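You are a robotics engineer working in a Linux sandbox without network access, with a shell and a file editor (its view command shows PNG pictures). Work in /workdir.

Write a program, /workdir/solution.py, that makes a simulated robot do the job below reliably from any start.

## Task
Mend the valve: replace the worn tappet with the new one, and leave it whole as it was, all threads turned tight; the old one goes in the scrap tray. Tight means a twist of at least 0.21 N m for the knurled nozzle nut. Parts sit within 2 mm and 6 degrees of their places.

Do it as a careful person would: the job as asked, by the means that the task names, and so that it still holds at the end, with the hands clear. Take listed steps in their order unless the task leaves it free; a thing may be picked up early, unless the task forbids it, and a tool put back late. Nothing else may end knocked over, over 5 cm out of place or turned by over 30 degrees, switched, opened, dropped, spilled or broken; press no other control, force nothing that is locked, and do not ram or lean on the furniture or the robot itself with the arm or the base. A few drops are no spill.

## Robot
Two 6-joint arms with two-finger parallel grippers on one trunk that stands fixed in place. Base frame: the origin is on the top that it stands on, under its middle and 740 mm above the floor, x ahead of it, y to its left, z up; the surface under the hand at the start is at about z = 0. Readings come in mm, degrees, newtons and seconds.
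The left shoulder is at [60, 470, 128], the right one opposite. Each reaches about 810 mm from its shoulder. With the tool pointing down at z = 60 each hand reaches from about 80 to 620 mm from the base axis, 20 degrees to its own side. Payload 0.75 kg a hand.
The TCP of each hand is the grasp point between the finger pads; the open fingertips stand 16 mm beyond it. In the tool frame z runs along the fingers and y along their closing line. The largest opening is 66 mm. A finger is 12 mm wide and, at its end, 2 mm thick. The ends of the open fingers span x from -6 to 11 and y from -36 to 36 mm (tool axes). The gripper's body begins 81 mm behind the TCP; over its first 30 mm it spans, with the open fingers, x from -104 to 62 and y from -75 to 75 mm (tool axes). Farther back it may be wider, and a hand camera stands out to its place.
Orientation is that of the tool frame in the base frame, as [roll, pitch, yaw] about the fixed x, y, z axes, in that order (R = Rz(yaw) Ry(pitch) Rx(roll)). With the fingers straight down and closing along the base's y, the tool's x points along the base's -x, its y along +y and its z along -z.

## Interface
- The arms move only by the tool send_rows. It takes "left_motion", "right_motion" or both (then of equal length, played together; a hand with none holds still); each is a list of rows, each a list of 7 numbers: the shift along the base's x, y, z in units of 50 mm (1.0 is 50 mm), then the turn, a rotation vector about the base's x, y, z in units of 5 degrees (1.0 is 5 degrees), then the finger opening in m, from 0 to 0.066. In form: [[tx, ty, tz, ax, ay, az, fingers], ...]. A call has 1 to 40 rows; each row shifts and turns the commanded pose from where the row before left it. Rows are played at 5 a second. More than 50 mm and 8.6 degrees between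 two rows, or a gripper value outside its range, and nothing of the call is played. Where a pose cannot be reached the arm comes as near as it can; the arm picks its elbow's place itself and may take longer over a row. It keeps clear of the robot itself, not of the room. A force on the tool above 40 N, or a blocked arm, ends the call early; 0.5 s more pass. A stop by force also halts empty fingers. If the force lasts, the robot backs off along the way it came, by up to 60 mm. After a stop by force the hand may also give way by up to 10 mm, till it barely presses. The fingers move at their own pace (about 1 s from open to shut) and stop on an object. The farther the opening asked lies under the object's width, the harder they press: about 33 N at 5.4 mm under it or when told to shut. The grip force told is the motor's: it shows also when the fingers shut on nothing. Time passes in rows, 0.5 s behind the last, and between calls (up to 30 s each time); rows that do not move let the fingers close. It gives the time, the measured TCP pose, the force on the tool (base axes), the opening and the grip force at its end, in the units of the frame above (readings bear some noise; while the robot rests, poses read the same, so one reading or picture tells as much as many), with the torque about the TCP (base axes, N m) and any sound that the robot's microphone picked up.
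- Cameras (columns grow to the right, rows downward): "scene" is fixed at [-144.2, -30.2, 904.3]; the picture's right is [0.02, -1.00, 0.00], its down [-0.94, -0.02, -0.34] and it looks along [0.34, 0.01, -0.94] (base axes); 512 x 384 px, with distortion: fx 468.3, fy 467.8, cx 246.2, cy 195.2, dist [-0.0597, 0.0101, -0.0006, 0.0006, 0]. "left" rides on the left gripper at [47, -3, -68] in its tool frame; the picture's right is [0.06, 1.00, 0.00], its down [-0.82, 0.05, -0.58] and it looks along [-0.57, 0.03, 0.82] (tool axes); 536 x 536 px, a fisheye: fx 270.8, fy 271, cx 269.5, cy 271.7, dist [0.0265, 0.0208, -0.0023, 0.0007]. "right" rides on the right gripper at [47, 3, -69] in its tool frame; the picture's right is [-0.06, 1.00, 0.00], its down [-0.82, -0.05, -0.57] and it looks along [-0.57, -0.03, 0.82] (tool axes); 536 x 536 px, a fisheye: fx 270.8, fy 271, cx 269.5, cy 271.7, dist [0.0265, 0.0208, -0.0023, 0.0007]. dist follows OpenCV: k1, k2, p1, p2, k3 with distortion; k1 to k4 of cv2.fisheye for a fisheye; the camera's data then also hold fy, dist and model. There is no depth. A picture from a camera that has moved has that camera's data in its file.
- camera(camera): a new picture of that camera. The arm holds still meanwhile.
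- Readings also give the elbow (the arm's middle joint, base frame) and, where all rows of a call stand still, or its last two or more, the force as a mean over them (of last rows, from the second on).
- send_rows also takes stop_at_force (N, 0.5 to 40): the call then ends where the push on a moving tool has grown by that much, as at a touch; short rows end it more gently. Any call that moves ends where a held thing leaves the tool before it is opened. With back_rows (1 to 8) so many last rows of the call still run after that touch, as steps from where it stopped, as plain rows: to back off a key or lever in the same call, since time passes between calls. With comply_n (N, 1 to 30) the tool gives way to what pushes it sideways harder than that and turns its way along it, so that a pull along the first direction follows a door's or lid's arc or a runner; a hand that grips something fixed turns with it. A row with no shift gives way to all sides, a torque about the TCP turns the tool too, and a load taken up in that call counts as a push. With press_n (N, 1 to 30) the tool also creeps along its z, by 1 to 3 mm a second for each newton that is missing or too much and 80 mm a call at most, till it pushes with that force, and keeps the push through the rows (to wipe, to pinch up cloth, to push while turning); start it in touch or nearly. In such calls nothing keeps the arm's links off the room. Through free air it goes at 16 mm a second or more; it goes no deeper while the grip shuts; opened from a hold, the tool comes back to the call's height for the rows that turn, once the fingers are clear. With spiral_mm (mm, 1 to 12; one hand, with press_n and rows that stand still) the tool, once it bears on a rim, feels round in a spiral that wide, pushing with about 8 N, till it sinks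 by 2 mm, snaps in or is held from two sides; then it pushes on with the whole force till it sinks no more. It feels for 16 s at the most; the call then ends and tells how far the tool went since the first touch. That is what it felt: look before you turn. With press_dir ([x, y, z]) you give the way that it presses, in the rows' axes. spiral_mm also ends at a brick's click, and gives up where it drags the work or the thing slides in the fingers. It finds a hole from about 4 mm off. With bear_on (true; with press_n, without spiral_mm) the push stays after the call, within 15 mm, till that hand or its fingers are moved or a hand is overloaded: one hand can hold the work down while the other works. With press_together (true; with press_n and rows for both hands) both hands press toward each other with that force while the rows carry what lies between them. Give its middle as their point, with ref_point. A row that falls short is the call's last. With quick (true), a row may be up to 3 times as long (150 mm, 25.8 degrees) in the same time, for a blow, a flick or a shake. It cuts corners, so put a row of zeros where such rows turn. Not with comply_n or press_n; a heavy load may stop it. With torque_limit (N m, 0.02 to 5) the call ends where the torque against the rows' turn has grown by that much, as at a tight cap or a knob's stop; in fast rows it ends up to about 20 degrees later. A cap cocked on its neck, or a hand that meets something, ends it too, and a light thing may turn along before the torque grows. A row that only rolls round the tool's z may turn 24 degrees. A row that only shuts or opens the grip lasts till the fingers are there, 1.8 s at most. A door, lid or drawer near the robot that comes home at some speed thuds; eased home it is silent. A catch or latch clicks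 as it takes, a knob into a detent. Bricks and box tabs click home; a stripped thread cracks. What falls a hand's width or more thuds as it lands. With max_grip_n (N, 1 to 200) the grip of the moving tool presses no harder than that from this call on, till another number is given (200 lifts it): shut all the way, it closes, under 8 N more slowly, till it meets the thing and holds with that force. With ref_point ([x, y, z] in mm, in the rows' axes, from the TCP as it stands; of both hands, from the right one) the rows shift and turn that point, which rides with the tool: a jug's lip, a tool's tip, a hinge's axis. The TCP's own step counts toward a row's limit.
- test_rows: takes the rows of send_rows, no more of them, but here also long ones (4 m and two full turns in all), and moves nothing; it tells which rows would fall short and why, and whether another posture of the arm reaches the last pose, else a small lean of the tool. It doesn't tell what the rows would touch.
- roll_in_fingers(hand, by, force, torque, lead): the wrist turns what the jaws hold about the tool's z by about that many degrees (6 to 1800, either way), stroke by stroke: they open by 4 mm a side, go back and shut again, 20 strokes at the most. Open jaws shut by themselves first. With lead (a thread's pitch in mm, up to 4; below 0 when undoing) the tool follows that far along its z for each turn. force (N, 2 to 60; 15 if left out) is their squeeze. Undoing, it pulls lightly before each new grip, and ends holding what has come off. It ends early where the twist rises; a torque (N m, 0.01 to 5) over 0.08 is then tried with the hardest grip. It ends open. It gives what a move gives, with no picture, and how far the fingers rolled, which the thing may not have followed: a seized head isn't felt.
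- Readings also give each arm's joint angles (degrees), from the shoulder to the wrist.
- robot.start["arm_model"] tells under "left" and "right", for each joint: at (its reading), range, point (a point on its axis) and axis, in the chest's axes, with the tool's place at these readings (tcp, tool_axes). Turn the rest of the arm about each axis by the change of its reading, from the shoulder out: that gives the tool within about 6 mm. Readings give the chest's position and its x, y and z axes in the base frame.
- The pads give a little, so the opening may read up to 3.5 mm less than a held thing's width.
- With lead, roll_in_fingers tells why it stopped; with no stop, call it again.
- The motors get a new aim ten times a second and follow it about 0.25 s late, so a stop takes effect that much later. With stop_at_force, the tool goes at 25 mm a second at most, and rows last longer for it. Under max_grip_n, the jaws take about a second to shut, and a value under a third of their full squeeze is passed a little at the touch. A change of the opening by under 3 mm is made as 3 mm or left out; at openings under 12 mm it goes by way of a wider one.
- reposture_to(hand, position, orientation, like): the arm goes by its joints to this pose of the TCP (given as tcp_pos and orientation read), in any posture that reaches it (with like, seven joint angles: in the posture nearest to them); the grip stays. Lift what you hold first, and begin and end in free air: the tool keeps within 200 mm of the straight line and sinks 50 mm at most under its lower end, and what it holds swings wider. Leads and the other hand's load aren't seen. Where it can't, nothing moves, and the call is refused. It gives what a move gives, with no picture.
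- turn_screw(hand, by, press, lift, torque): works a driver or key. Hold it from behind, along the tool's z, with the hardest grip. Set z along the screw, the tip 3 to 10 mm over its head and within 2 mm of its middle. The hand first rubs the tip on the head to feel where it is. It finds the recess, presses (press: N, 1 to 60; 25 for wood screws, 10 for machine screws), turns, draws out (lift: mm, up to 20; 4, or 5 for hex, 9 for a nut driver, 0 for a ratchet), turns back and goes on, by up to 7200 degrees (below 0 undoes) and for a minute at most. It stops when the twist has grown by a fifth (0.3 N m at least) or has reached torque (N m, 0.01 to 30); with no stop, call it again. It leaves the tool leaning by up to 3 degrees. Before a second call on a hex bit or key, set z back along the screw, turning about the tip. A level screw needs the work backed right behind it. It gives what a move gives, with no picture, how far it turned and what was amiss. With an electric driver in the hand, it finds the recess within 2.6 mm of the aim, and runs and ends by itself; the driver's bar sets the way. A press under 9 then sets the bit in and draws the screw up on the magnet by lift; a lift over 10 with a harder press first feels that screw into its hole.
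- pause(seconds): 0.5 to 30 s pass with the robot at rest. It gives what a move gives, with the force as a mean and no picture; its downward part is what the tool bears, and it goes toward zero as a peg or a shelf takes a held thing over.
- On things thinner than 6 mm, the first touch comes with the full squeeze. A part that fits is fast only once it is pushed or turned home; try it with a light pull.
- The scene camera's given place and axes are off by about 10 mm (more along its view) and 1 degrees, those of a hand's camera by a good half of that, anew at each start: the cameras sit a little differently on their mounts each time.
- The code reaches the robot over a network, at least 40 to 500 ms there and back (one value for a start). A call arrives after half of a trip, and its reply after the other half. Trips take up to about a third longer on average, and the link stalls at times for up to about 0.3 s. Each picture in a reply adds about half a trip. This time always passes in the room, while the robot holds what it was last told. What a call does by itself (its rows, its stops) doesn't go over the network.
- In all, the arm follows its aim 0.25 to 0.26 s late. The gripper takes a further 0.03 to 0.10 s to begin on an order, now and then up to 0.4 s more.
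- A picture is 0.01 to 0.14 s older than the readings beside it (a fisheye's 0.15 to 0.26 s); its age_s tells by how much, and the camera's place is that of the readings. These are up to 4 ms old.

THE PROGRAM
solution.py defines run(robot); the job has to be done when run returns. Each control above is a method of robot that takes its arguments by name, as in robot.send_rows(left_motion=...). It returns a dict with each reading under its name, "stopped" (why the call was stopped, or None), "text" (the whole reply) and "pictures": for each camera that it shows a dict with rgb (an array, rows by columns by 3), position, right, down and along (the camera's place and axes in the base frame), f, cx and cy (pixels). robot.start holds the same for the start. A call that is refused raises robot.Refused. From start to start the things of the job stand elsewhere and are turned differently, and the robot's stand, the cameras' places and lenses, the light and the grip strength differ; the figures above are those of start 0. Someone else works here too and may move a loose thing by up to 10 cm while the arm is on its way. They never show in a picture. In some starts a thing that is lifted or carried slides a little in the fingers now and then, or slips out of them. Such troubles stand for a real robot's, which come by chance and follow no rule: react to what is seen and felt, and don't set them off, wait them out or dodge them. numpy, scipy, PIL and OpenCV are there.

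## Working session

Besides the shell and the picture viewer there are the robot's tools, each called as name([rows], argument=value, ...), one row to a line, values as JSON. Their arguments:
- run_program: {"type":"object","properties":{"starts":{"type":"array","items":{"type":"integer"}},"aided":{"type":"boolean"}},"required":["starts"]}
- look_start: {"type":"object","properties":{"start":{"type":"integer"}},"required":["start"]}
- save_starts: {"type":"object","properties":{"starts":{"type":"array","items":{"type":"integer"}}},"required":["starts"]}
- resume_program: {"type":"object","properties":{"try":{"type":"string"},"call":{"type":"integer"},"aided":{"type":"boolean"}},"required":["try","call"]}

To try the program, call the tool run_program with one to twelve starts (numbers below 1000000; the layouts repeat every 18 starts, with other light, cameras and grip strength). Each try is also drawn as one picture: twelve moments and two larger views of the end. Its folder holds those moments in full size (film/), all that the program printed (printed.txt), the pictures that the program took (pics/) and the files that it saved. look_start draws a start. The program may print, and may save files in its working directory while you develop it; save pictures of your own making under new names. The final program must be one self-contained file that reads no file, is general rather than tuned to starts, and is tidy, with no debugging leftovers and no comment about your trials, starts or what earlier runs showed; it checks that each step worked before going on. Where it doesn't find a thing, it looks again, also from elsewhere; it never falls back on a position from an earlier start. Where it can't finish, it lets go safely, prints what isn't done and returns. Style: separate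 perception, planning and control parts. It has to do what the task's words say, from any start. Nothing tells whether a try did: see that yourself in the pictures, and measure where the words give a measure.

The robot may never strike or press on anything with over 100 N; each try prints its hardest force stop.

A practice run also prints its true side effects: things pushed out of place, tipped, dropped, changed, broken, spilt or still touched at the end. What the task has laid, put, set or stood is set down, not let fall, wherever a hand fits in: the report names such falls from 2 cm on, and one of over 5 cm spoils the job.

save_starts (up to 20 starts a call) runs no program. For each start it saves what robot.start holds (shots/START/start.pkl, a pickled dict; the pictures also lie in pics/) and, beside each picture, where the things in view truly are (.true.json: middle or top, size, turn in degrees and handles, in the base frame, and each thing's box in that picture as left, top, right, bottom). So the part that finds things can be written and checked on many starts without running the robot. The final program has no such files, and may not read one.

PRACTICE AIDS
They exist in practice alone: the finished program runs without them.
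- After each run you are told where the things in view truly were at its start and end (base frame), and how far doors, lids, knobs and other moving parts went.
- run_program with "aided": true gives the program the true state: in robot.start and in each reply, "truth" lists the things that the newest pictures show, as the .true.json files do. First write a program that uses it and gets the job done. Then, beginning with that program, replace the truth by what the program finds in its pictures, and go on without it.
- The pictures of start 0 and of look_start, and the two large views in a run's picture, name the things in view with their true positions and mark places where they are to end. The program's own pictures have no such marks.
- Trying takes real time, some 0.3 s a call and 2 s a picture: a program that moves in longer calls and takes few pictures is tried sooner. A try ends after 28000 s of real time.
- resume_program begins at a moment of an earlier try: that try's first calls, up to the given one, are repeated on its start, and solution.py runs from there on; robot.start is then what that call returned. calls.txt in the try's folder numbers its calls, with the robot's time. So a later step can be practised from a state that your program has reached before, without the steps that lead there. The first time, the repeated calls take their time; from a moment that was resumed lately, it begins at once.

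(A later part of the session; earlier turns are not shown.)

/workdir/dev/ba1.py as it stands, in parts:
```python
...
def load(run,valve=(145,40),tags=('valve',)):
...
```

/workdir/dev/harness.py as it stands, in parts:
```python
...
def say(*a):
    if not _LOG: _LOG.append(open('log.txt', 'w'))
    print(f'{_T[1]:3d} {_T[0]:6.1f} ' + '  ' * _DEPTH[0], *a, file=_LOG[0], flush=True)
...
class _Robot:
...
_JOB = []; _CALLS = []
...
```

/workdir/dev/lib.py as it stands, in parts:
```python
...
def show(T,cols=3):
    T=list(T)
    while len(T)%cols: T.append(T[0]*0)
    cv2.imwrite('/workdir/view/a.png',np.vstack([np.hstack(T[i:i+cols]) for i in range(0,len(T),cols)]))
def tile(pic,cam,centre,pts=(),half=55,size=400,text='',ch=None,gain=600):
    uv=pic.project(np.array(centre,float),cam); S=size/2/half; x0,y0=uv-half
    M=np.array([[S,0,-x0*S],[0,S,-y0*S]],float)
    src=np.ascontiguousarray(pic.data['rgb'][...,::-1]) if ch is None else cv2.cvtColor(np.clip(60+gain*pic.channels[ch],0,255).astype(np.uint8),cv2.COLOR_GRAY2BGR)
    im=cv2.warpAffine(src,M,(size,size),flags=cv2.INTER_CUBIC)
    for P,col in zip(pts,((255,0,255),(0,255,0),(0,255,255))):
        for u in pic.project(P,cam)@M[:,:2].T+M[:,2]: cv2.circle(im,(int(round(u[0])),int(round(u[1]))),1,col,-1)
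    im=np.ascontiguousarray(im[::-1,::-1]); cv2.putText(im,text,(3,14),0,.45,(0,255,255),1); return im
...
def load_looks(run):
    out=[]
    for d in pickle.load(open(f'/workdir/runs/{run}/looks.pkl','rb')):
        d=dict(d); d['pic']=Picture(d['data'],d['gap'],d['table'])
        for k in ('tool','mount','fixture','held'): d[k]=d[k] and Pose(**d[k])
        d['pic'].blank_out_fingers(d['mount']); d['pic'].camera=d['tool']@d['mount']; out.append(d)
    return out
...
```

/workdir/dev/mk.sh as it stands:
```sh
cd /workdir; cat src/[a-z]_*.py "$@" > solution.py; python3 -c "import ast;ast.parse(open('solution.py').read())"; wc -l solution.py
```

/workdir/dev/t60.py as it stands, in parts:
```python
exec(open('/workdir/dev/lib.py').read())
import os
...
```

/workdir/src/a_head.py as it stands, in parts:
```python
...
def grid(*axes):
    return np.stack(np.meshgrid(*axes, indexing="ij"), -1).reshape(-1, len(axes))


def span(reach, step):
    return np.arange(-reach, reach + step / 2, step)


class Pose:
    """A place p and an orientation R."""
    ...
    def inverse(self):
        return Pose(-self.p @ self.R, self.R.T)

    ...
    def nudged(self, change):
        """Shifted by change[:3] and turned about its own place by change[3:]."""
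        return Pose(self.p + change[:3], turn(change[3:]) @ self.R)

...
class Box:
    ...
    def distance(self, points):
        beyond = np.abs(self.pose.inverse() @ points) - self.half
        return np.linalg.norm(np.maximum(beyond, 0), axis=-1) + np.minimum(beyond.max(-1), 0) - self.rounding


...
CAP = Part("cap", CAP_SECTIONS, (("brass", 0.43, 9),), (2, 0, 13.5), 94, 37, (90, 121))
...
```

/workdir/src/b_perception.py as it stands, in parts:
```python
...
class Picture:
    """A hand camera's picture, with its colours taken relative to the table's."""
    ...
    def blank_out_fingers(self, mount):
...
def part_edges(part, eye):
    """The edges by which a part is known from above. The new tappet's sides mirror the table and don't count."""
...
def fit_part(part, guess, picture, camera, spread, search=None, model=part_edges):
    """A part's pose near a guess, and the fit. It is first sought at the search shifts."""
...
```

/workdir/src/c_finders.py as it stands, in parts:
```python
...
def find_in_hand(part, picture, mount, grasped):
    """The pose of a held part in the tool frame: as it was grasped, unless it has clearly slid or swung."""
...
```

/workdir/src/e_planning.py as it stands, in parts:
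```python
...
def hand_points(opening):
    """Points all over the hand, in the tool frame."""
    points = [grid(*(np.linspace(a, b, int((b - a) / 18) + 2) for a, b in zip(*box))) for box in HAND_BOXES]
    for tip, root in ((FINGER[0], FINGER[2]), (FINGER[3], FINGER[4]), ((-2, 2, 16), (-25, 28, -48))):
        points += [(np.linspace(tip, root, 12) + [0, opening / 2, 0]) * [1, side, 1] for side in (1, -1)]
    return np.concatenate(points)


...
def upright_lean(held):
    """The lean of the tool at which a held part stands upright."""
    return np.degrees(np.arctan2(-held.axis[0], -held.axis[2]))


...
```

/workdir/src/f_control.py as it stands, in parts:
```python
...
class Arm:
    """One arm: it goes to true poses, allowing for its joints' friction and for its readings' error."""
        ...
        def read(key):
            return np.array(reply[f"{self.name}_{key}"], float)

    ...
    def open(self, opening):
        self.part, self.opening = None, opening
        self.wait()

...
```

```bash
cd /workdir && for s in 106 108 109; do echo == $s; ls runs/048_start$s/pics/*.png | xargs -n1 basename | sed 's/.png//; s/_left/l/; s/_right/r/' | tr '\n' ' '; echo; grep reposture runs/048_start$s/calls.txt | tr '\n' ';'; echo; done; python3 -c "
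import cv2,numpy as np,glob
def sheet(s,sel):
    T=[]
    for f in sel(sorted(glob.glob(f'runs/048_start{s}/pics/*_left.png'))):
        im=cv2.resize(cv2.imread(f)[::-1,::-1].copy(),(260,260)); cv2.putText(im,f'{s} '+f.split('/')[-1][:-9],(4,18),0,.55,(0,255,255),2); T.append(im)
    return T
T=sheet(106,lambda F:F[5:11]+F[-12:])+sheet(108,lambda F:F[5:11]+F[-12:])
cv2.imwrite('view/a.png',np.vstack([np.hstack(T[i:i+6]) for i in range(0,len(T),6)]))
"
```

```text
== 106
000l 000r 000_scene 009l 011l 016r 019r 023l 026l 030l 106l 109l 117l 119l 122l 136l 139l 142l 152l 156r 159r 173r 176r 179r 190r 195r 197r 203r 206r 213r 234r 240l 242l 247l 250l 256l 267l 272l 274l 278l 281l 291l 352l 355l 371l 
2 4.6 s reposture_to;4 8.8 s reposture_to;90 168.5 s reposture_to;306 528.2 s reposture_to;
== 108
000l 000r 000_scene 008l 011l 016r 019r 023l 026l 030l 106l 109l 111l 115l 134l 137l 139l 150l 154r 157r 171r 174r 176r 187r 190r 193r 204r 206r 209r 222r 228l 230l 240l 242l 245l 262l 268r 270r 276r 278r 286r 303r 308l 310l 315l 317l 325l 383l 386l 403l 
2 3.6 s reposture_to;4 8.3 s reposture_to;80 148.4 s reposture_to;335 573.6 s reposture_to;
== 109
000l 000r 000_scene 009l 011l 016r 019r 023l 026l 030l 109l 112l 115l 127l 131r 135r 148r 151r 154r 168r 170r 173r 175r 178r 193r 196r 199r 210r 216l 218l 223l 226l 231l 251l 257r 259r 265r 267r 278r 295r 300l 303l 307l 309l 314l 376l 379l 404l 
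2 3.6 s reposture_to;4 7.9 s reposture_to;328 553.3 s reposture_to;
```

View /workdir/view/a.png

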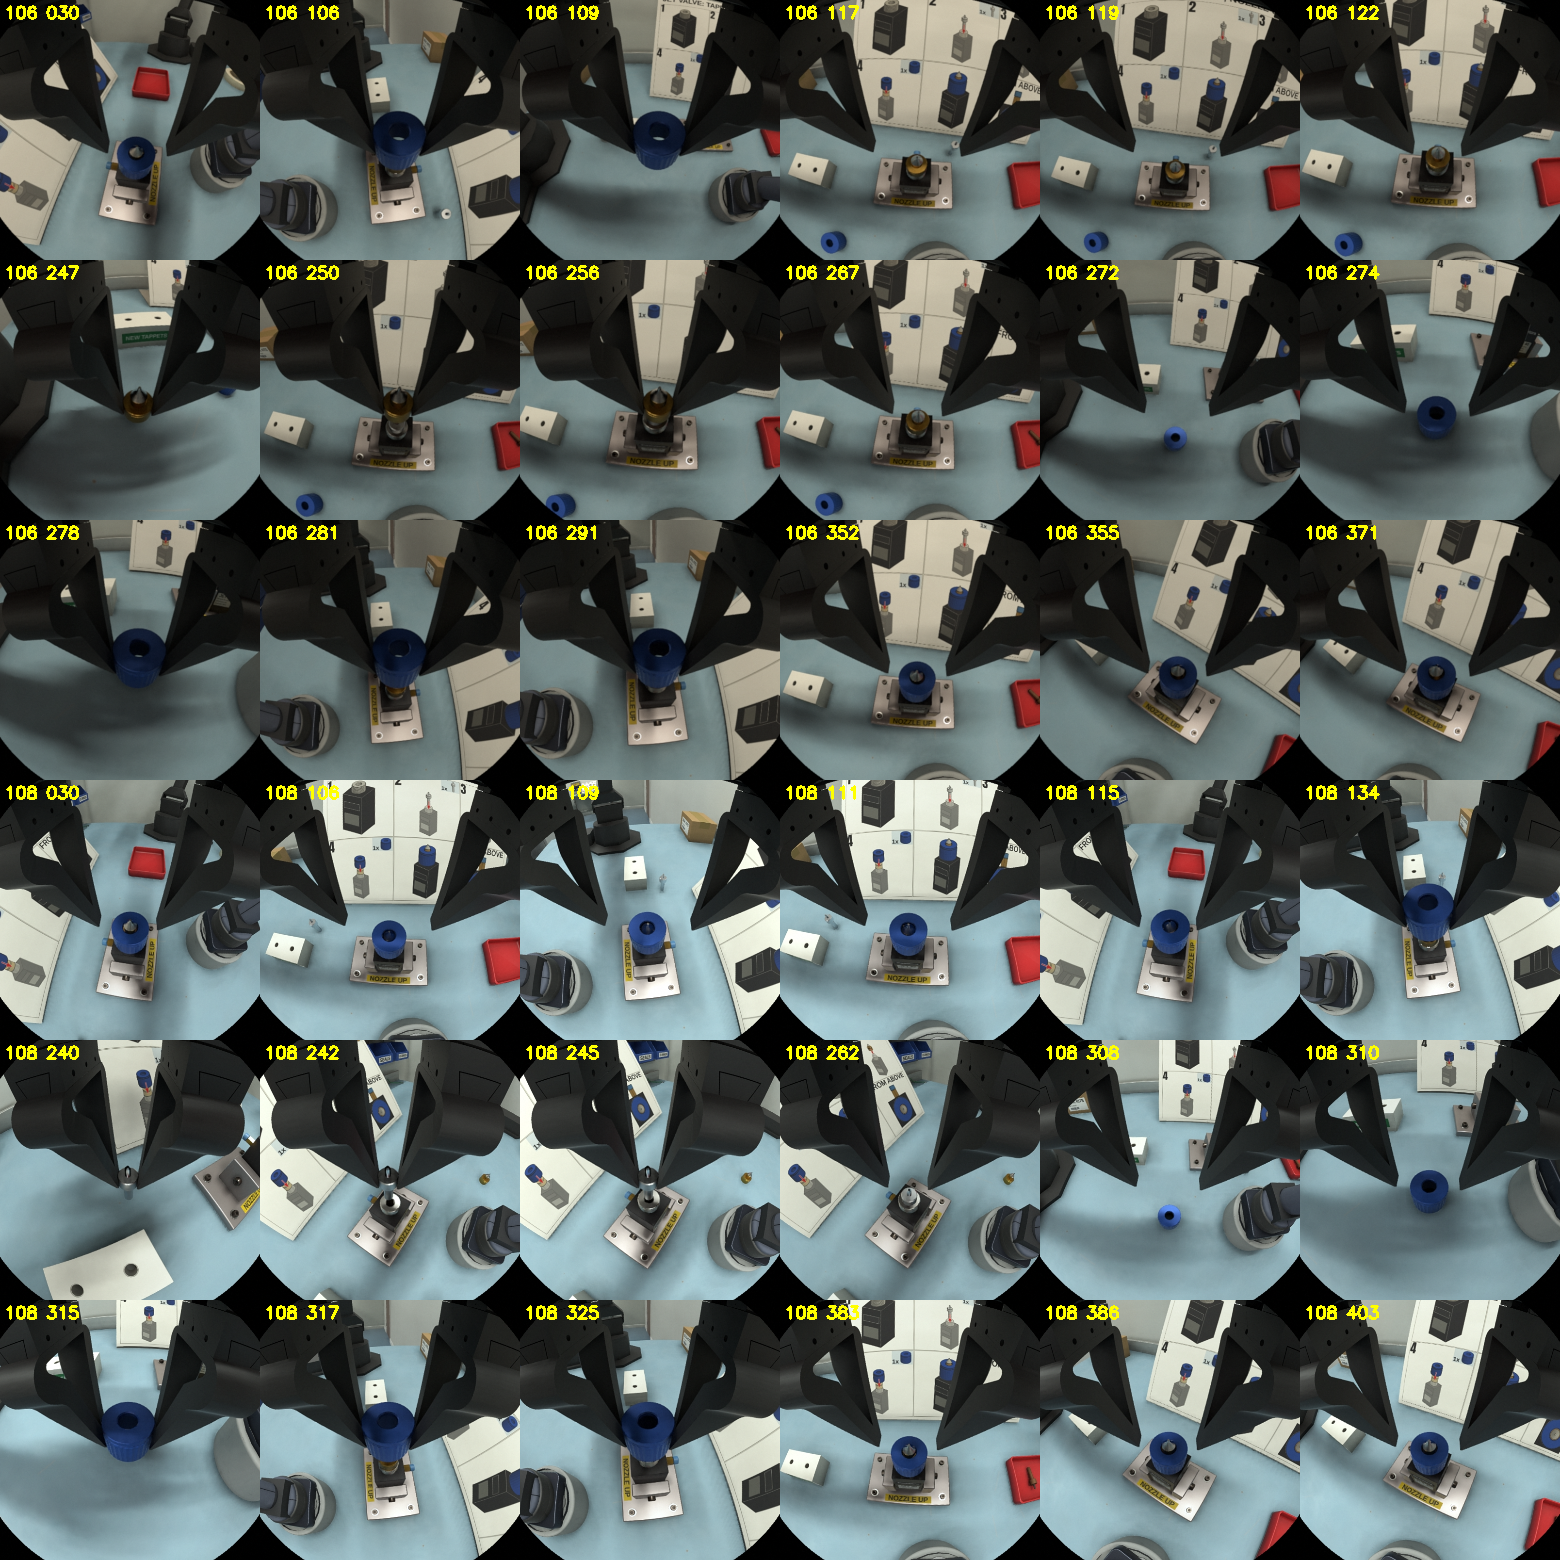

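View /workdir/runs/048_start109/film.png

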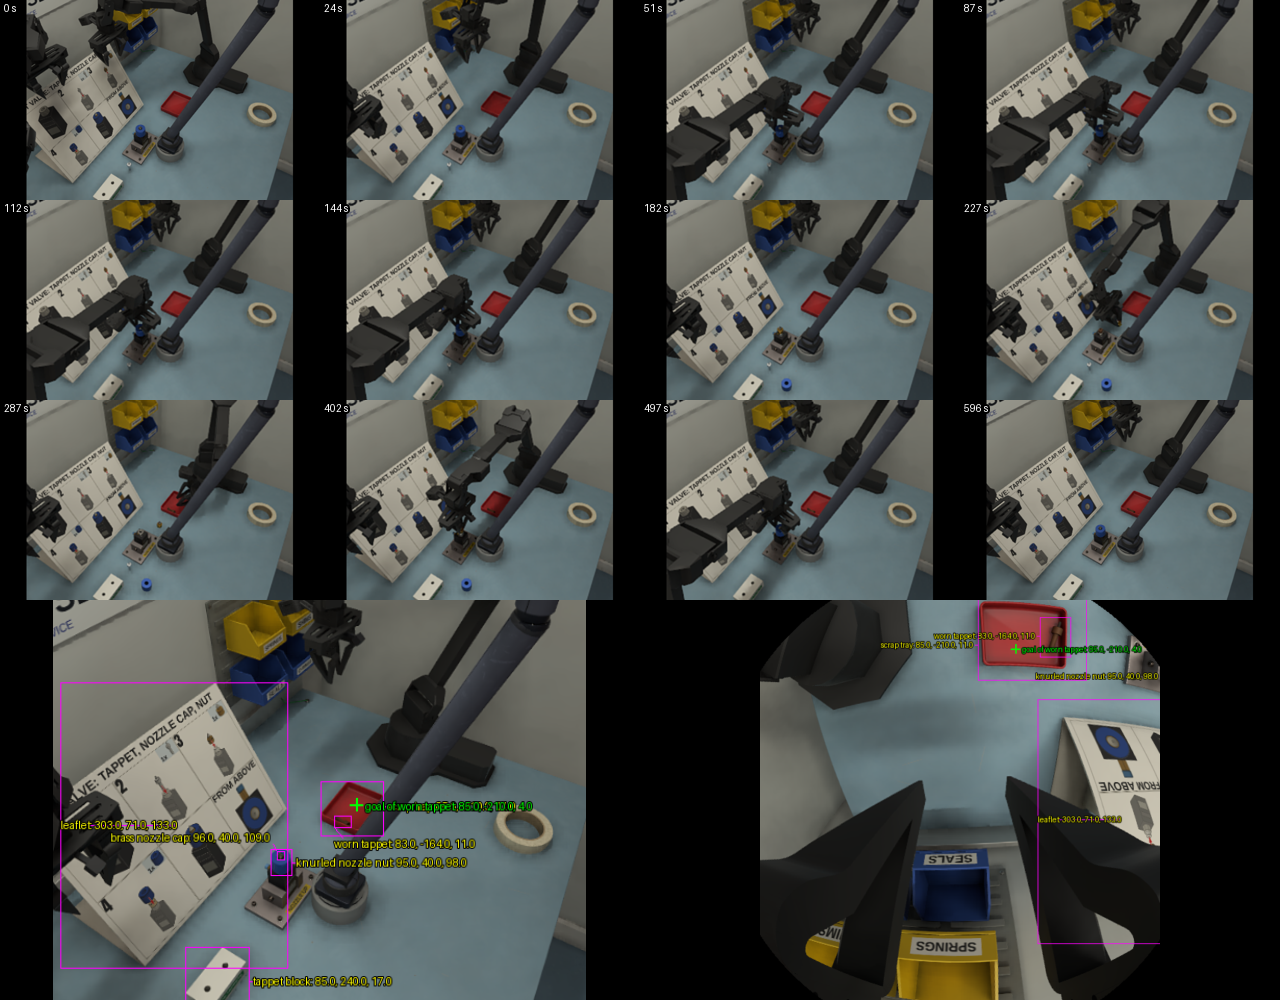

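```bash
cd /workdir && cat > dev/stage4.py <<'E'
# practice only: logs every change of the bystanders, and the hand's least room to the leaflet
_seen = _Robot.seen
def _seen2(s, r):
    for x in r.get('truth') or []:
        old = _TRUTH.get(x['name'])
        if old and 'centre' in x and x['name'] in ('leaflet', 'scrap tray', 'tappet block') and (old['centre'] != x['centre'] or old['yaw'] != x['yaw']): say('!! BYSTANDER', x['name'], old['centre'], old['yaw'], x['centre'], x['yaw']); print('BYSTANDER', _T, x['name'], old['centre'], x['centre'])
    _seen(s, r)
_Robot.seen = _seen2
_send = Arm.send; _ROOM = []
def _send2(arm, aims, **k):
    b = _JOB[0].bench
    if b and b.leaflet:
        pts = hand_points(arm.gap); e = arm.error(arm.q)
        room = min(b.leaflet.distance(a.nudged(e) @ pts).min() for a in aims)
        if room < 25: say('!! ROOM', arm.name, round(room, 1), aims[-1].p.round())
    return _send(arm, aims, **k)
Arm.send = _send2
E
sh dev/mk.sh dev/harness.py dev/stage4.py
```

```text
1996 solution.py
```

run_program(starts=[109,96], aided=true)

```text
start 109: the program ran to its end; ended at 648 s after 397 calls; force stops 0; side effects: none; picture: runs/049_start109/film.png
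truly, at the start (base frame, mm): new tappet middle [78.0, 139.0, 24.0], turned 78.0 degrees; brass nozzle cap middle [95.0, 40.0, 109.0], turned -90.0 degrees; knurled nozzle nut middle [95.0, 40.0, 98.0], turned -90.0 degrees; scrap tray top [85.0, -210.0, 4.0], turned -90.0 degrees; leaflet middle [302.0, 70.0, 133.0], turned -90.0 degrees; scrap tray middle [85.0, -210.0, 11.0], turned -90.0 degrees; tappet block middle [85.0, 240.0, 17.0], turned -90.0 degrees; seal kit carton middle [345.0, 500.0, 43.0], turned -94.0 degrees
truly, at the end (base frame, mm): brass nozzle cap middle [95.0, 41.0, 109.0], turned -13.0 degrees; knurled nozzle nut middle [95.0, 40.0, 98.0], turned -63.0 degrees; worn tappet middle [91.0, -213.0, 11.0], turned -62.0 degrees; scrap tray top [85.0, -210.0, 4.0], turned -90.0 degrees; tappet block middle [85.0, 240.0, 17.0], turned -90.0 degrees; scrap tray middle [85.0, -210.0, 11.0], turned -90.0 degrees; leaflet middle [302.0, 70.0, 133.0], turned -90.0 degrees; seal kit carton middle [345.0, 500.0, 43.0], turned -94.0 degrees
Setback: the cap has shifted in the fingers.
The nut is tight: the wrist read 0.48 N m.
The valve is mended.

start 96: the program ran to its end; ended at 476 s after 344 calls; force stops 0; side effects: none; picture: runs/049_start96/film.png
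truly, at the start (base frame, mm): new tappet middle [37.0, -91.0, 24.0], turned -66.0 degrees; brass nozzle cap middle [95.0, 40.0, 109.0], turned -90.0 degrees; knurled nozzle nut middle [95.0, 40.0, 98.0], turned -90.0 degrees; scrap tray top [85.0, -210.0, 4.0], turned -90.0 degrees; leaflet middle [290.0, 13.0, 133.0], turned -89.0 degrees; scrap tray middle [85.0, -210.0, 11.0], turned -90.0 degrees; tappet block middle [85.0, 240.0, 17.0], turned -90.0 degrees
truly, at the end (base frame, mm): brass nozzle cap middle [95.0, 40.0, 109.0], turned 45.0 degrees; knurled nozzle nut middle [95.0, 40.0, 98.0], turned -51.0 degrees; worn tappet middle [88.0, -207.0, 11.0], turned -60.0 degrees; scrap tray top [85.0, -210.0, 4.0], turned -90.0 degrees; tappet block middle [85.0, 240.0, 17.0], turned -90.0 degrees; scrap tray middle [85.0, -210.0, 11.0], turned -90.0 degrees; seal kit carton middle [345.0, 500.0, 43.0], turned -94.0 degrees; leaflet middle [290.0, 13.0, 133.0], turned -89.0 degrees
The nut is tight: the wrist read 0.50 N m.
The valve is mended.
```

```bash
cd /workdir && sh dev/mk.sh; for s in 109 96; do echo == $s; grep -E "ROOM|BYST|fixture" runs/049_start$s/log.txt | cut -c1-220 | head -40; done
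```

```text
1877 solution.py
== 109
 16   28.2  fixture [99.4 39.5  0. ] 0.4 true [95. 40.  0.] tray [  85. -209.   11.] block [ 85. 235.  17.] leaflet [289. 101. 127.] new [ 77.6 137.4   0. ] [ 78. 139.  24.]
== 96
 16   24.5  fixture [90.8 41.9  0. ] -1.6 true [95. 40.  0.] tray [  85. -211.   11.] block [ 86. 236.  17.] leaflet [275.  40. 127.] new [ 37.1 -90.2   0. ] [ 37. -91.  24.]
```

```bash
cd /workdir && python3 - <<'E'
import pickle,numpy as np,glob
for r in ['049_start109','049_start96','047_start91','047_start19','047_start24','047_start0']:
    C,s=pickle.load(open(f'runs/{r}/calls.pkl','rb'))
    lf=[t for t in s['truth'] if t['name']=='leaflet'][0]
    print(r,s['left_tcp_pos'],s['right_tcp_pos'],lf['centre'],lf.get('size'),lf['yaw'])
E
head -12 runs/049_start109/log.txt | cut -c1-200
```

```text
049_start109 [311.8, 166.3, 289.3] [278.2, -76.6, 263.1] [302.0, 70.0, 133.0] [420.0, 193.0, 265.0] -90.0
049_start96 [284.8, 47.4, 262.5] [290.0, -201.5, 264.2] [290.0, 13.0, 133.0] [420.0, 193.0, 265.0] -89.0
047_start91 [312.9, 163.3, 263.2] [279.7, -70.5, 262.8] [302.0, 70.0, 133.0] [420.0, 193.0, 265.0] -90.0
047_start19 [306.3, 176.0, 262.9] [282.3, -57.7, 262.8] [302.0, 70.0, 133.0] [420.0, 193.0, 265.0] -90.0
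047_start24 [300.3, 470.6, 324.8] [329.6, -253.1, 264.3] [290.0, 13.0, 133.0] [420.0, 193.0, 265.0] -89.0
047_start0 [292.6, 197.4, 263.9] [341.9, -86.4, 262.3] [368.0, -22.0, 133.0] [420.0, 193.0, 265.0] -87.0
  0    0.0  survey
  1    2.5    move 1 [ 0.9 -1.9 -9.2  1.1  0.6  0.1] l F[2.6, -4.0, 2.5] T-0.02 gap 66.0 lag[ 1.9  0.6  3.9  0.4 -2.3] trim[0. 0.]
  3    6.9    move 1 [ 0.   2.6 -8.8 -1.3  0.7 -0.1] r F[2.6, 4.0, 3.8] T-0.02 gap 66.0 lag[ 1.5  1.   3.3 -0.4 -0.9] trim[0. 0.]
  4    8.0    first_sight left
  5   10.4      move 1 [-0.3  0.8  1.  -0.1 -0.   0. ] l F[-1.4, 7.1, -5.2] T-0.05 gap 66.0 lag[ 1.   0.8 -0.9 -0.9  1.3] trim[-0.05  0.01]
 10   18.5    move 1 [ 0.5  0.8 -2.2  0.4  0.2  0. ] l F[3.4, -3.0, 4.1] T0.03 gap 65.6 lag[-1.7 -0.7  1.5  0.5 -1.2] trim[-0.    0.08]
 10   18.5    first_sight right
 11   20.9      move 1 [ 0.2  1.8  1.1  0.2 -0.   0.1] r F[-0.3, -6.7, -3.3] T-0.02 gap 66.0 lag[ 1.1  1.3 -2.  -0.8  1.3] trim[ 0.07 -0.12]
 16   28.2    move 1 [ 0.6 -0.7 -1.  -0.3 -0.1  0. ] r F[2.4, 4.1, 2.5] T-0.02 gap 66.0 lag[-0.9 -0.9  1.3 -0.2 -1.2] trim[ 0.08 -0.09]
 16   28.2      fit new tappet [ 0.5 -0.2  0.1  0.   0.  -0. ] 36 1.0
 16   28.2    spot new tappet True
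 16   28.2  fixture [99.4 39.5  0. ] 0.4 true [95. 40.  0.] tray [  85. -209.   11.] block [ 85. 235.  17.] leaflet [289. 101. 127.] new [ 77.6 137.4   0. ] [ 78. 139.  24.]
```

View /workdir/runs/048_start109/film/00_0s.png

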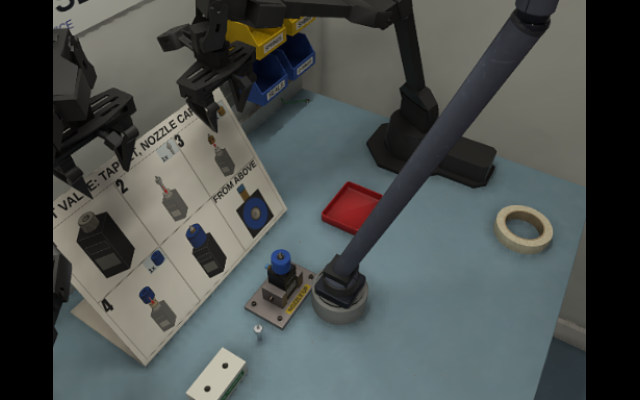

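```bash
cd /workdir && cat > solution.py <<'E'
def run(robot):
    s = robot.start
    print(s["left_tcp_pos"], s["right_tcp_pos"])
    r = robot.camera(camera="scene")
    print([(t["centre"], t["yaw"]) for t in r["truth"] if t["name"] == "leaflet"])
E
awk '{printf "%s:%.1f%s ", $1, $2-p, ($4=="send_rows"?"":substr($4,1,3)); p=$2}' runs/048_start109/calls.txt | tr ' ' '\n' | awk -F: '$2+0>3 || /cam|tes|rep/' | tr '\n' ' '
```

```text
2:1.1rep 3:3.2 4:1.1rep 7:0.3cam 9:0.3cam 10:3.5 13:0.3cam 15:0.3cam 16:3.4 17:6.5 18:0.3cam 19:5.0 20:0.4cam 22:3.6 23:0.3cam 28:3.6 36:3.6 42:3.6 48:3.6 53:3.6 59:3.5 64:3.6 70:3.6 77:3.7 86:0.3cam 87:0.7tes 88:4.6 89:0.3cam 90:3.5 91:0.3cam 102:0.3cam 103:7.3 104:7.7 105:0.3cam 108:0.3cam 120:0.3cam 121:0.8tes 122:3.8 123:0.3cam 124:3.5 125:0.3cam 138:0.3cam 139:5.2 140:0.3cam 141:4.0 142:0.3cam 143:5.0 144:0.3cam 147:0.3cam 161:0.3cam 162:6.6 163:0.3cam 164:0.7tes 165:4.4 166:0.3cam 175:4.8 176:0.4cam 177:4.6 178:0.3tes 180:5.3 181:0.4cam 183:0.4cam 188:0.3cam 189:8.1 190:0.3cam 195:0.3cam 214:0.2cam 215:7.3 216:0.3tes 218:6.4 219:0.3cam 221:0.3cam 227:0.3cam 228:4.8 229:0.3cam 239:0.3cam 255:0.3cam 256:8.0 257:0.3tes 259:6.3 260:0.3cam 262:0.3cam 266:0.3cam 267:5.7 268:0.3cam 273:0.2cam 285:5.0 291:5.0 296:5.0 300:5.0 308:5.0 312:5.0 317:5.0 321:5.1 325:4.4 328:1.1rep 329:3.9 330:0.3cam 333:0.3cam 357:0.3cam 358:6.4 
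```

resume_program(try="048_start109", call=160, aided=true)

```text
start 109: the program ran to its end; ended at 265 s after 1 calls; force stops 0; side effects: tappet worn is still touched; picture: runs/050_start109/film.png
truly, at the start (base frame, mm): new tappet middle [78.0, 139.0, 24.0], turned 78.0 degrees; brass nozzle cap middle [95.0, 40.0, 109.0], turned -90.0 degrees; knurled nozzle nut middle [95.0, 40.0, 98.0], turned -90.0 degrees; scrap tray top [85.0, -210.0, 4.0], turned -90.0 degrees; leaflet middle [302.0, 70.0, 133.0], turned -90.0 degrees; scrap tray middle [85.0, -210.0, 11.0], turned -90.0 degrees; tappet block middle [85.0, 240.0, 17.0], turned -90.0 degrees; seal kit carton middle [345.0, 500.0, 43.0], turned -94.0 degrees
truly, at the end (base frame, mm): new tappet middle [78.0, 139.0, 24.0], turned 78.0 degrees; brass nozzle cap middle [89.0, -78.0, 15.0], turned -88.0 degrees; knurled nozzle nut middle [-5.0, 160.0, 14.0], turned -129.0 degrees; worn tappet middle [95.0, 40.0, 126.0], turned -94.0 degrees; scrap tray top [85.0, -210.0, 4.0], turned -90.0 degrees; leaflet middle [303.0, 71.0, 133.0], turned -90.0 degrees; tappet block middle [85.0, 240.0, 17.0], turned -90.0 degrees; scrap tray middle [85.0, -210.0, 11.0], turned -90.0 degrees; seal kit carton middle [345.0, 500.0, 43.0], turned -94.0 degrees
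[198.6, 305.7, 261.3] [99.2, 33.8, 146.4]
[([303.0, 71.0, 133.0], -90.0)]
```

resume_program(try="048_start109", call=18, aided=true)

```text
start 109: the program ran to its end; ended at 36 s after 1 calls; force stops 0; side effects: none; picture: runs/051_start109/film.png
truly, at the start (base frame, mm): new tappet middle [78.0, 139.0, 24.0], turned 78.0 degrees; brass nozzle cap middle [95.0, 40.0, 109.0], turned -90.0 degrees; knurled nozzle nut middle [95.0, 40.0, 98.0], turned -90.0 degrees; scrap tray top [85.0, -210.0, 4.0], turned -90.0 degrees; leaflet middle [302.0, 70.0, 133.0], turned -90.0 degrees; scrap tray middle [85.0, -210.0, 11.0], turned -90.0 degrees; tappet block middle [85.0, 240.0, 17.0], turned -90.0 degrees; seal kit carton middle [345.0, 500.0, 43.0], turned -94.0 degrees
truly, at the end (base frame, mm): new tappet middle [78.0, 139.0, 24.0], turned 78.0 degrees; brass nozzle cap middle [95.0, 40.0, 109.0], turned -90.0 degrees; knurled nozzle nut middle [95.0, 40.0, 98.0], turned -90.0 degrees; scrap tray top [85.0, -210.0, 4.0], turned -90.0 degrees; leaflet middle [302.0, 70.0, 133.0], turned -90.0 degrees; tappet block middle [85.0, 240.0, 17.0], turned -90.0 degrees; scrap tray middle [85.0, -210.0, 11.0], turned -90.0 degrees
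[97.0, 45.1, 151.3] [199.1, -299.9, 260.9]
[([302.0, 70.0, 133.0], -90.0)]
```

resume_program(try="048_start109", call=4, aided=true)

```text
start 109: the program ran to its end; ended at 8 s after 1 calls; force stops 0; side effects: none; picture: runs/052_start109/film.png
truly, at the start (base frame, mm): new tappet middle [78.0, 139.0, 24.0], turned 78.0 degrees; brass nozzle cap middle [95.0, 40.0, 109.0], turned -90.0 degrees; knurled nozzle nut middle [95.0, 40.0, 98.0], turned -90.0 degrees; scrap tray top [85.0, -210.0, 4.0], turned -90.0 degrees; leaflet middle [302.0, 70.0, 133.0], turned -90.0 degrees; scrap tray middle [85.0, -210.0, 11.0], turned -90.0 degrees; tappet block middle [85.0, 240.0, 17.0], turned -90.0 degrees; seal kit carton middle [345.0, 500.0, 43.0], turned -94.0 degrees
truly, at the end (base frame, mm): new tappet middle [78.0, 139.0, 24.0], turned 78.0 degrees; brass nozzle cap middle [95.0, 40.0, 109.0], turned -90.0 degrees; knurled nozzle nut middle [95.0, 40.0, 98.0], turned -90.0 degrees; scrap tray top [85.0, -210.0, 4.0], turned -90.0 degrees; tappet block middle [85.0, 240.0, 17.0], turned -90.0 degrees; leaflet middle [302.0, 70.0, 133.0], turned -90.0 degrees; scrap tray middle [85.0, -210.0, 11.0], turned -90.0 degrees; seal kit carton middle [345.0, 500.0, 43.0], turned -94.0 degrees
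[191.3, 258.9, 295.9] [191.2, -259.3, 297.2]
[([302.0, 70.0, 133.0], -90.0)]
```

resume_program(try="048_start109", call=121, aided=true)

```text
start 109: the program ran to its end; ended at 208 s after 1 calls; force stops 0; side effects: valve nozzle is still touched; picture: runs/053_start109/film.png
truly, at the start (base frame, mm): new tappet middle [78.0, 139.0, 24.0], turned 78.0 degrees; brass nozzle cap middle [95.0, 40.0, 109.0], turned -90.0 degrees; knurled nozzle nut middle [95.0, 40.0, 98.0], turned -90.0 degrees; scrap tray top [85.0, -210.0, 4.0], turned -90.0 degrees; leaflet middle [302.0, 70.0, 133.0], turned -90.0 degrees; scrap tray middle [85.0, -210.0, 11.0], turned -90.0 degrees; tappet block middle [85.0, 240.0, 17.0], turned -90.0 degrees; seal kit carton middle [345.0, 500.0, 43.0], turned -94.0 degrees
truly, at the end (base frame, mm): new tappet middle [78.0, 139.0, 24.0], turned 78.0 degrees; brass nozzle cap middle [95.0, 40.0, 135.0], turned -91.0 degrees; knurled nozzle nut middle [-5.0, 160.0, 14.0], turned -129.0 degrees; worn tappet middle [95.0, 40.0, 90.0], turned -93.0 degrees; scrap tray top [85.0, -210.0, 4.0], turned -90.0 degrees; leaflet middle [302.0, 70.0, 133.0], turned -90.0 degrees; tappet block middle [85.0, 240.0, 17.0], turned -90.0 degrees; scrap tray middle [85.0, -210.0, 11.0], turned -90.0 degrees; seal kit carton middle [345.0, 500.0, 43.0], turned -94.0 degrees
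[198.2, 305.8, 261.3] [98.8, 34.6, 136.7]
[([302.0, 70.0, 133.0], -90.0)]
```

```bash
cd /workdir && python3 -c "
import cv2,numpy as np,glob,json
T=[]
for f in sorted(glob.glob('runs/048_start109/pics/*_right.png'))[3:15]:
    j=json.load(open(f[:-3]+'json'))
    im=cv2.resize(cv2.imread(f)[::-1,::-1].copy(),(380,380)); cv2.putText(im,f.split('/')[-1][:3]+str([round(x) for x in j['position']]),(4,18),0,.55,(0,255,255),2); T.append(im)
cv2.imwrite('view/a.png',np.vstack([np.hstack(T[i:i+4]) for i in range(0,12,4)]))
"
```

```text
(no output)
```

View /workdir/view/a.png

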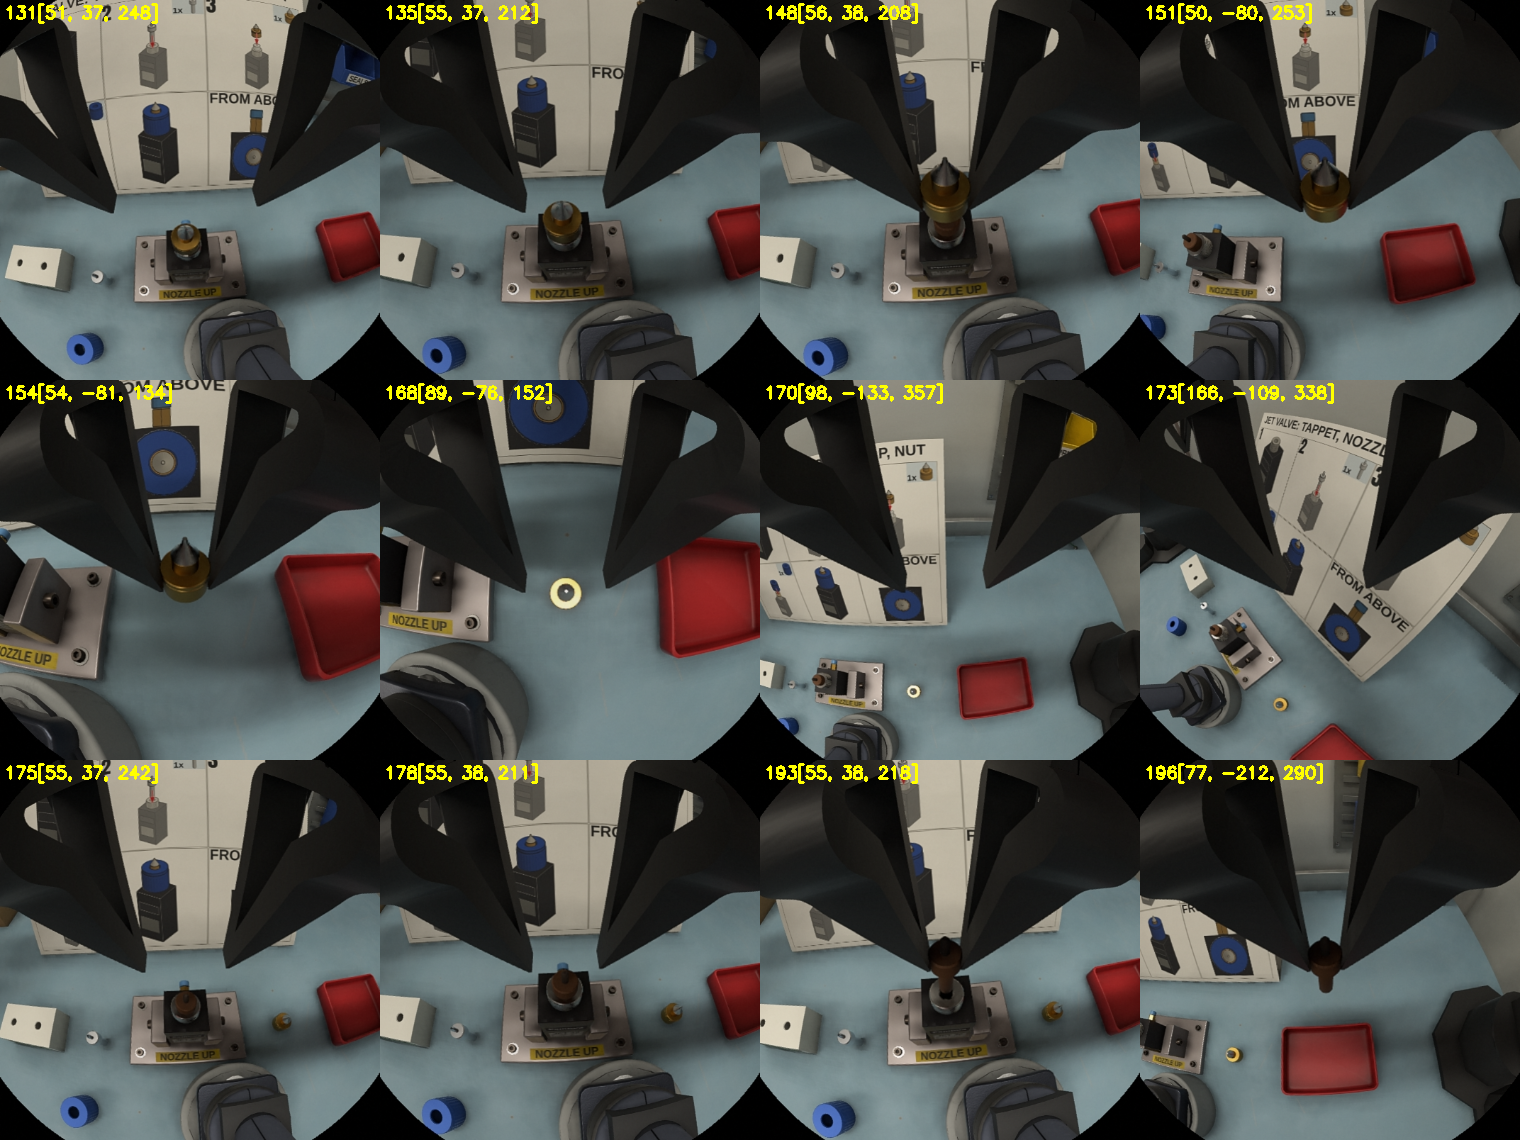

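```bash
cd /workdir && sh dev/mk.sh && cat > dev/t72.py <<'E'
exec(open('/workdir/dev/lib.py').read())
import json
L=load_looks('049_start109'); d=[d for d in L if d['part']=='cap' and d['hand']=='right'][0]
mount=d['mount']; print(d['held'].p,d['gap'])
T=[]
for n in (148,151,154):
    j=json.load(open(f'runs/048_start109/pics/{n}_right.json')); j['rgb']=cv2.imread(f'runs/048_start109/pics/{n}_right.png')[...,::-1].copy()
    pic=Picture(j,20.2,d['table']); pic.blank_out_fingers(mount)
    for dx,dz in ((0,0),(1,0),(-1,0),(0,1),(0,-1),(0,2),(0,-2)):
        g=Pose((2+dx,0,20.5+dz),np.diag([-1,1,-1.]))
        best,fit=fit_part(CAP,g,pic,mount,(2,0.4,0.8,0.4,1.5,0.1),grid(span(4,1),[0],[0]))
        h=find_in_hand(CAP,pic,mount,g)
        print(n,dx,dz,best.p,fit.matched,round(fit.support,2),'->',h and (h.p,round(upright_lean(h),1)))
        if (dx,dz)==(0,0): pts=[best@part_edges(CAP,(best.inverse()@mount).p).points]
        if h and abs(upright_lean(h))>8: pts=pts[:1]+[h@part_edges(CAP,(h.inverse()@mount).p).points]
    T.append(tile(pic,mount,(2,0,10),pts,half=55,size=500,text=str(n)))
show(T)
E
python3 dev/t72.py
```

```text
1877 solution.py
[ 1.72 -0.05 21.57] 20.0
148 0 0 [ 2.06 -0.05 20.1 ] 25 0.56 -> (array([ 2.06, -0.05, 20.1 ]), np.float64(1.3))
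148 1 0 [ 2.09 -0.05 20.05] 25 0.56 -> (array([ 2.09, -0.05, 20.05]), np.float64(1.3))
148 -1 0 [ 2.02 -0.05 20.14] 25 0.56 -> (array([ 2.02, -0.05, 20.14]), np.float64(1.3))
148 0 1 [ 1.75 -0.06 20.7 ] 27 0.6 -> (array([ 1.75, -0.06, 20.7 ]), np.float64(1.6))
148 0 -1 [ 2.28 -0.05 19.66] 25 0.56 -> (array([ 2.28, -0.05, 19.66]), np.float64(1.1))
148 0 2 [ 1.08 -0.09 21.73] 23 0.5 -> (array([ 1.08, -0.09, 21.73]), np.float64(1.7))
148 0 -2 [ 2.56 -0.04 18.95] 24 0.55 -> (array([ 2.56, -0.04, 18.95]), np.float64(0.6))
151 0 0 [ 1.98 -0.07 19.93] 31 0.69 -> (array([ 1.98, -0.07, 19.93]), np.float64(0.8))
151 1 0 [ 2.   -0.07 19.87] 31 0.69 -> (array([ 2.  , -0.07, 19.87]), np.float64(0.8))
151 -1 0 [ 1.95 -0.07 19.98] 31 0.69 -> (array([ 1.95, -0.07, 19.98]), np.float64(0.8))
151 0 1 [ 1.63 -0.1  20.87] 28 0.62 -> (array([ 1.63, -0.1 , 20.87]), np.float64(1.5))
151 0 -1 [ 2.22 -0.1  19.33] 31 0.69 -> (array([ 2.22, -0.1 , 19.33]), np.float64(0.4))
151 0 2 [ 1.2  -0.17 22.03] 29 0.62 -> (array([ 1.2 , -0.17, 22.03]), np.float64(2.3))
151 0 -2 [ 2.42 -0.13 18.86] 30 0.7 -> (array([ 2.42, -0.13, 18.86]), np.float64(0.1))
154 0 0 [ 1.97 -0.04 20.15] 31 0.69 -> (array([ 1.97, -0.04, 20.15]), np.float64(1.1))
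154 1 0 [ 1.99 -0.04 20.1 ] 31 0.69 -> (array([ 1.99, -0.04, 20.1 ]), np.float64(1.1))
154 -1 0 [ 1.94 -0.04 20.2 ] 31 0.69 -> (array([ 1.94, -0.04, 20.2 ]), np.float64(1.1))
154 0 1 [ 1.7  -0.05 20.79] 32 0.71 -> (array([ 1.7 , -0.05, 20.79]), np.float64(1.5))
154 0 -1 [ 2.22 -0.03 19.55] 32 0.73 -> (array([ 2.22, -0.03, 19.55]), np.float64(0.7))
154 0 2 [ 1.36 -0.05 21.66] 30 0.65 -> (array([ 1.36, -0.05, 21.66]), np.float64(2.1))
154 0 -2 [ 2.5  -0.03 18.87] 30 0.68 -> (array([ 2.5 , -0.03, 18.87]), np.float64(0.3))
```

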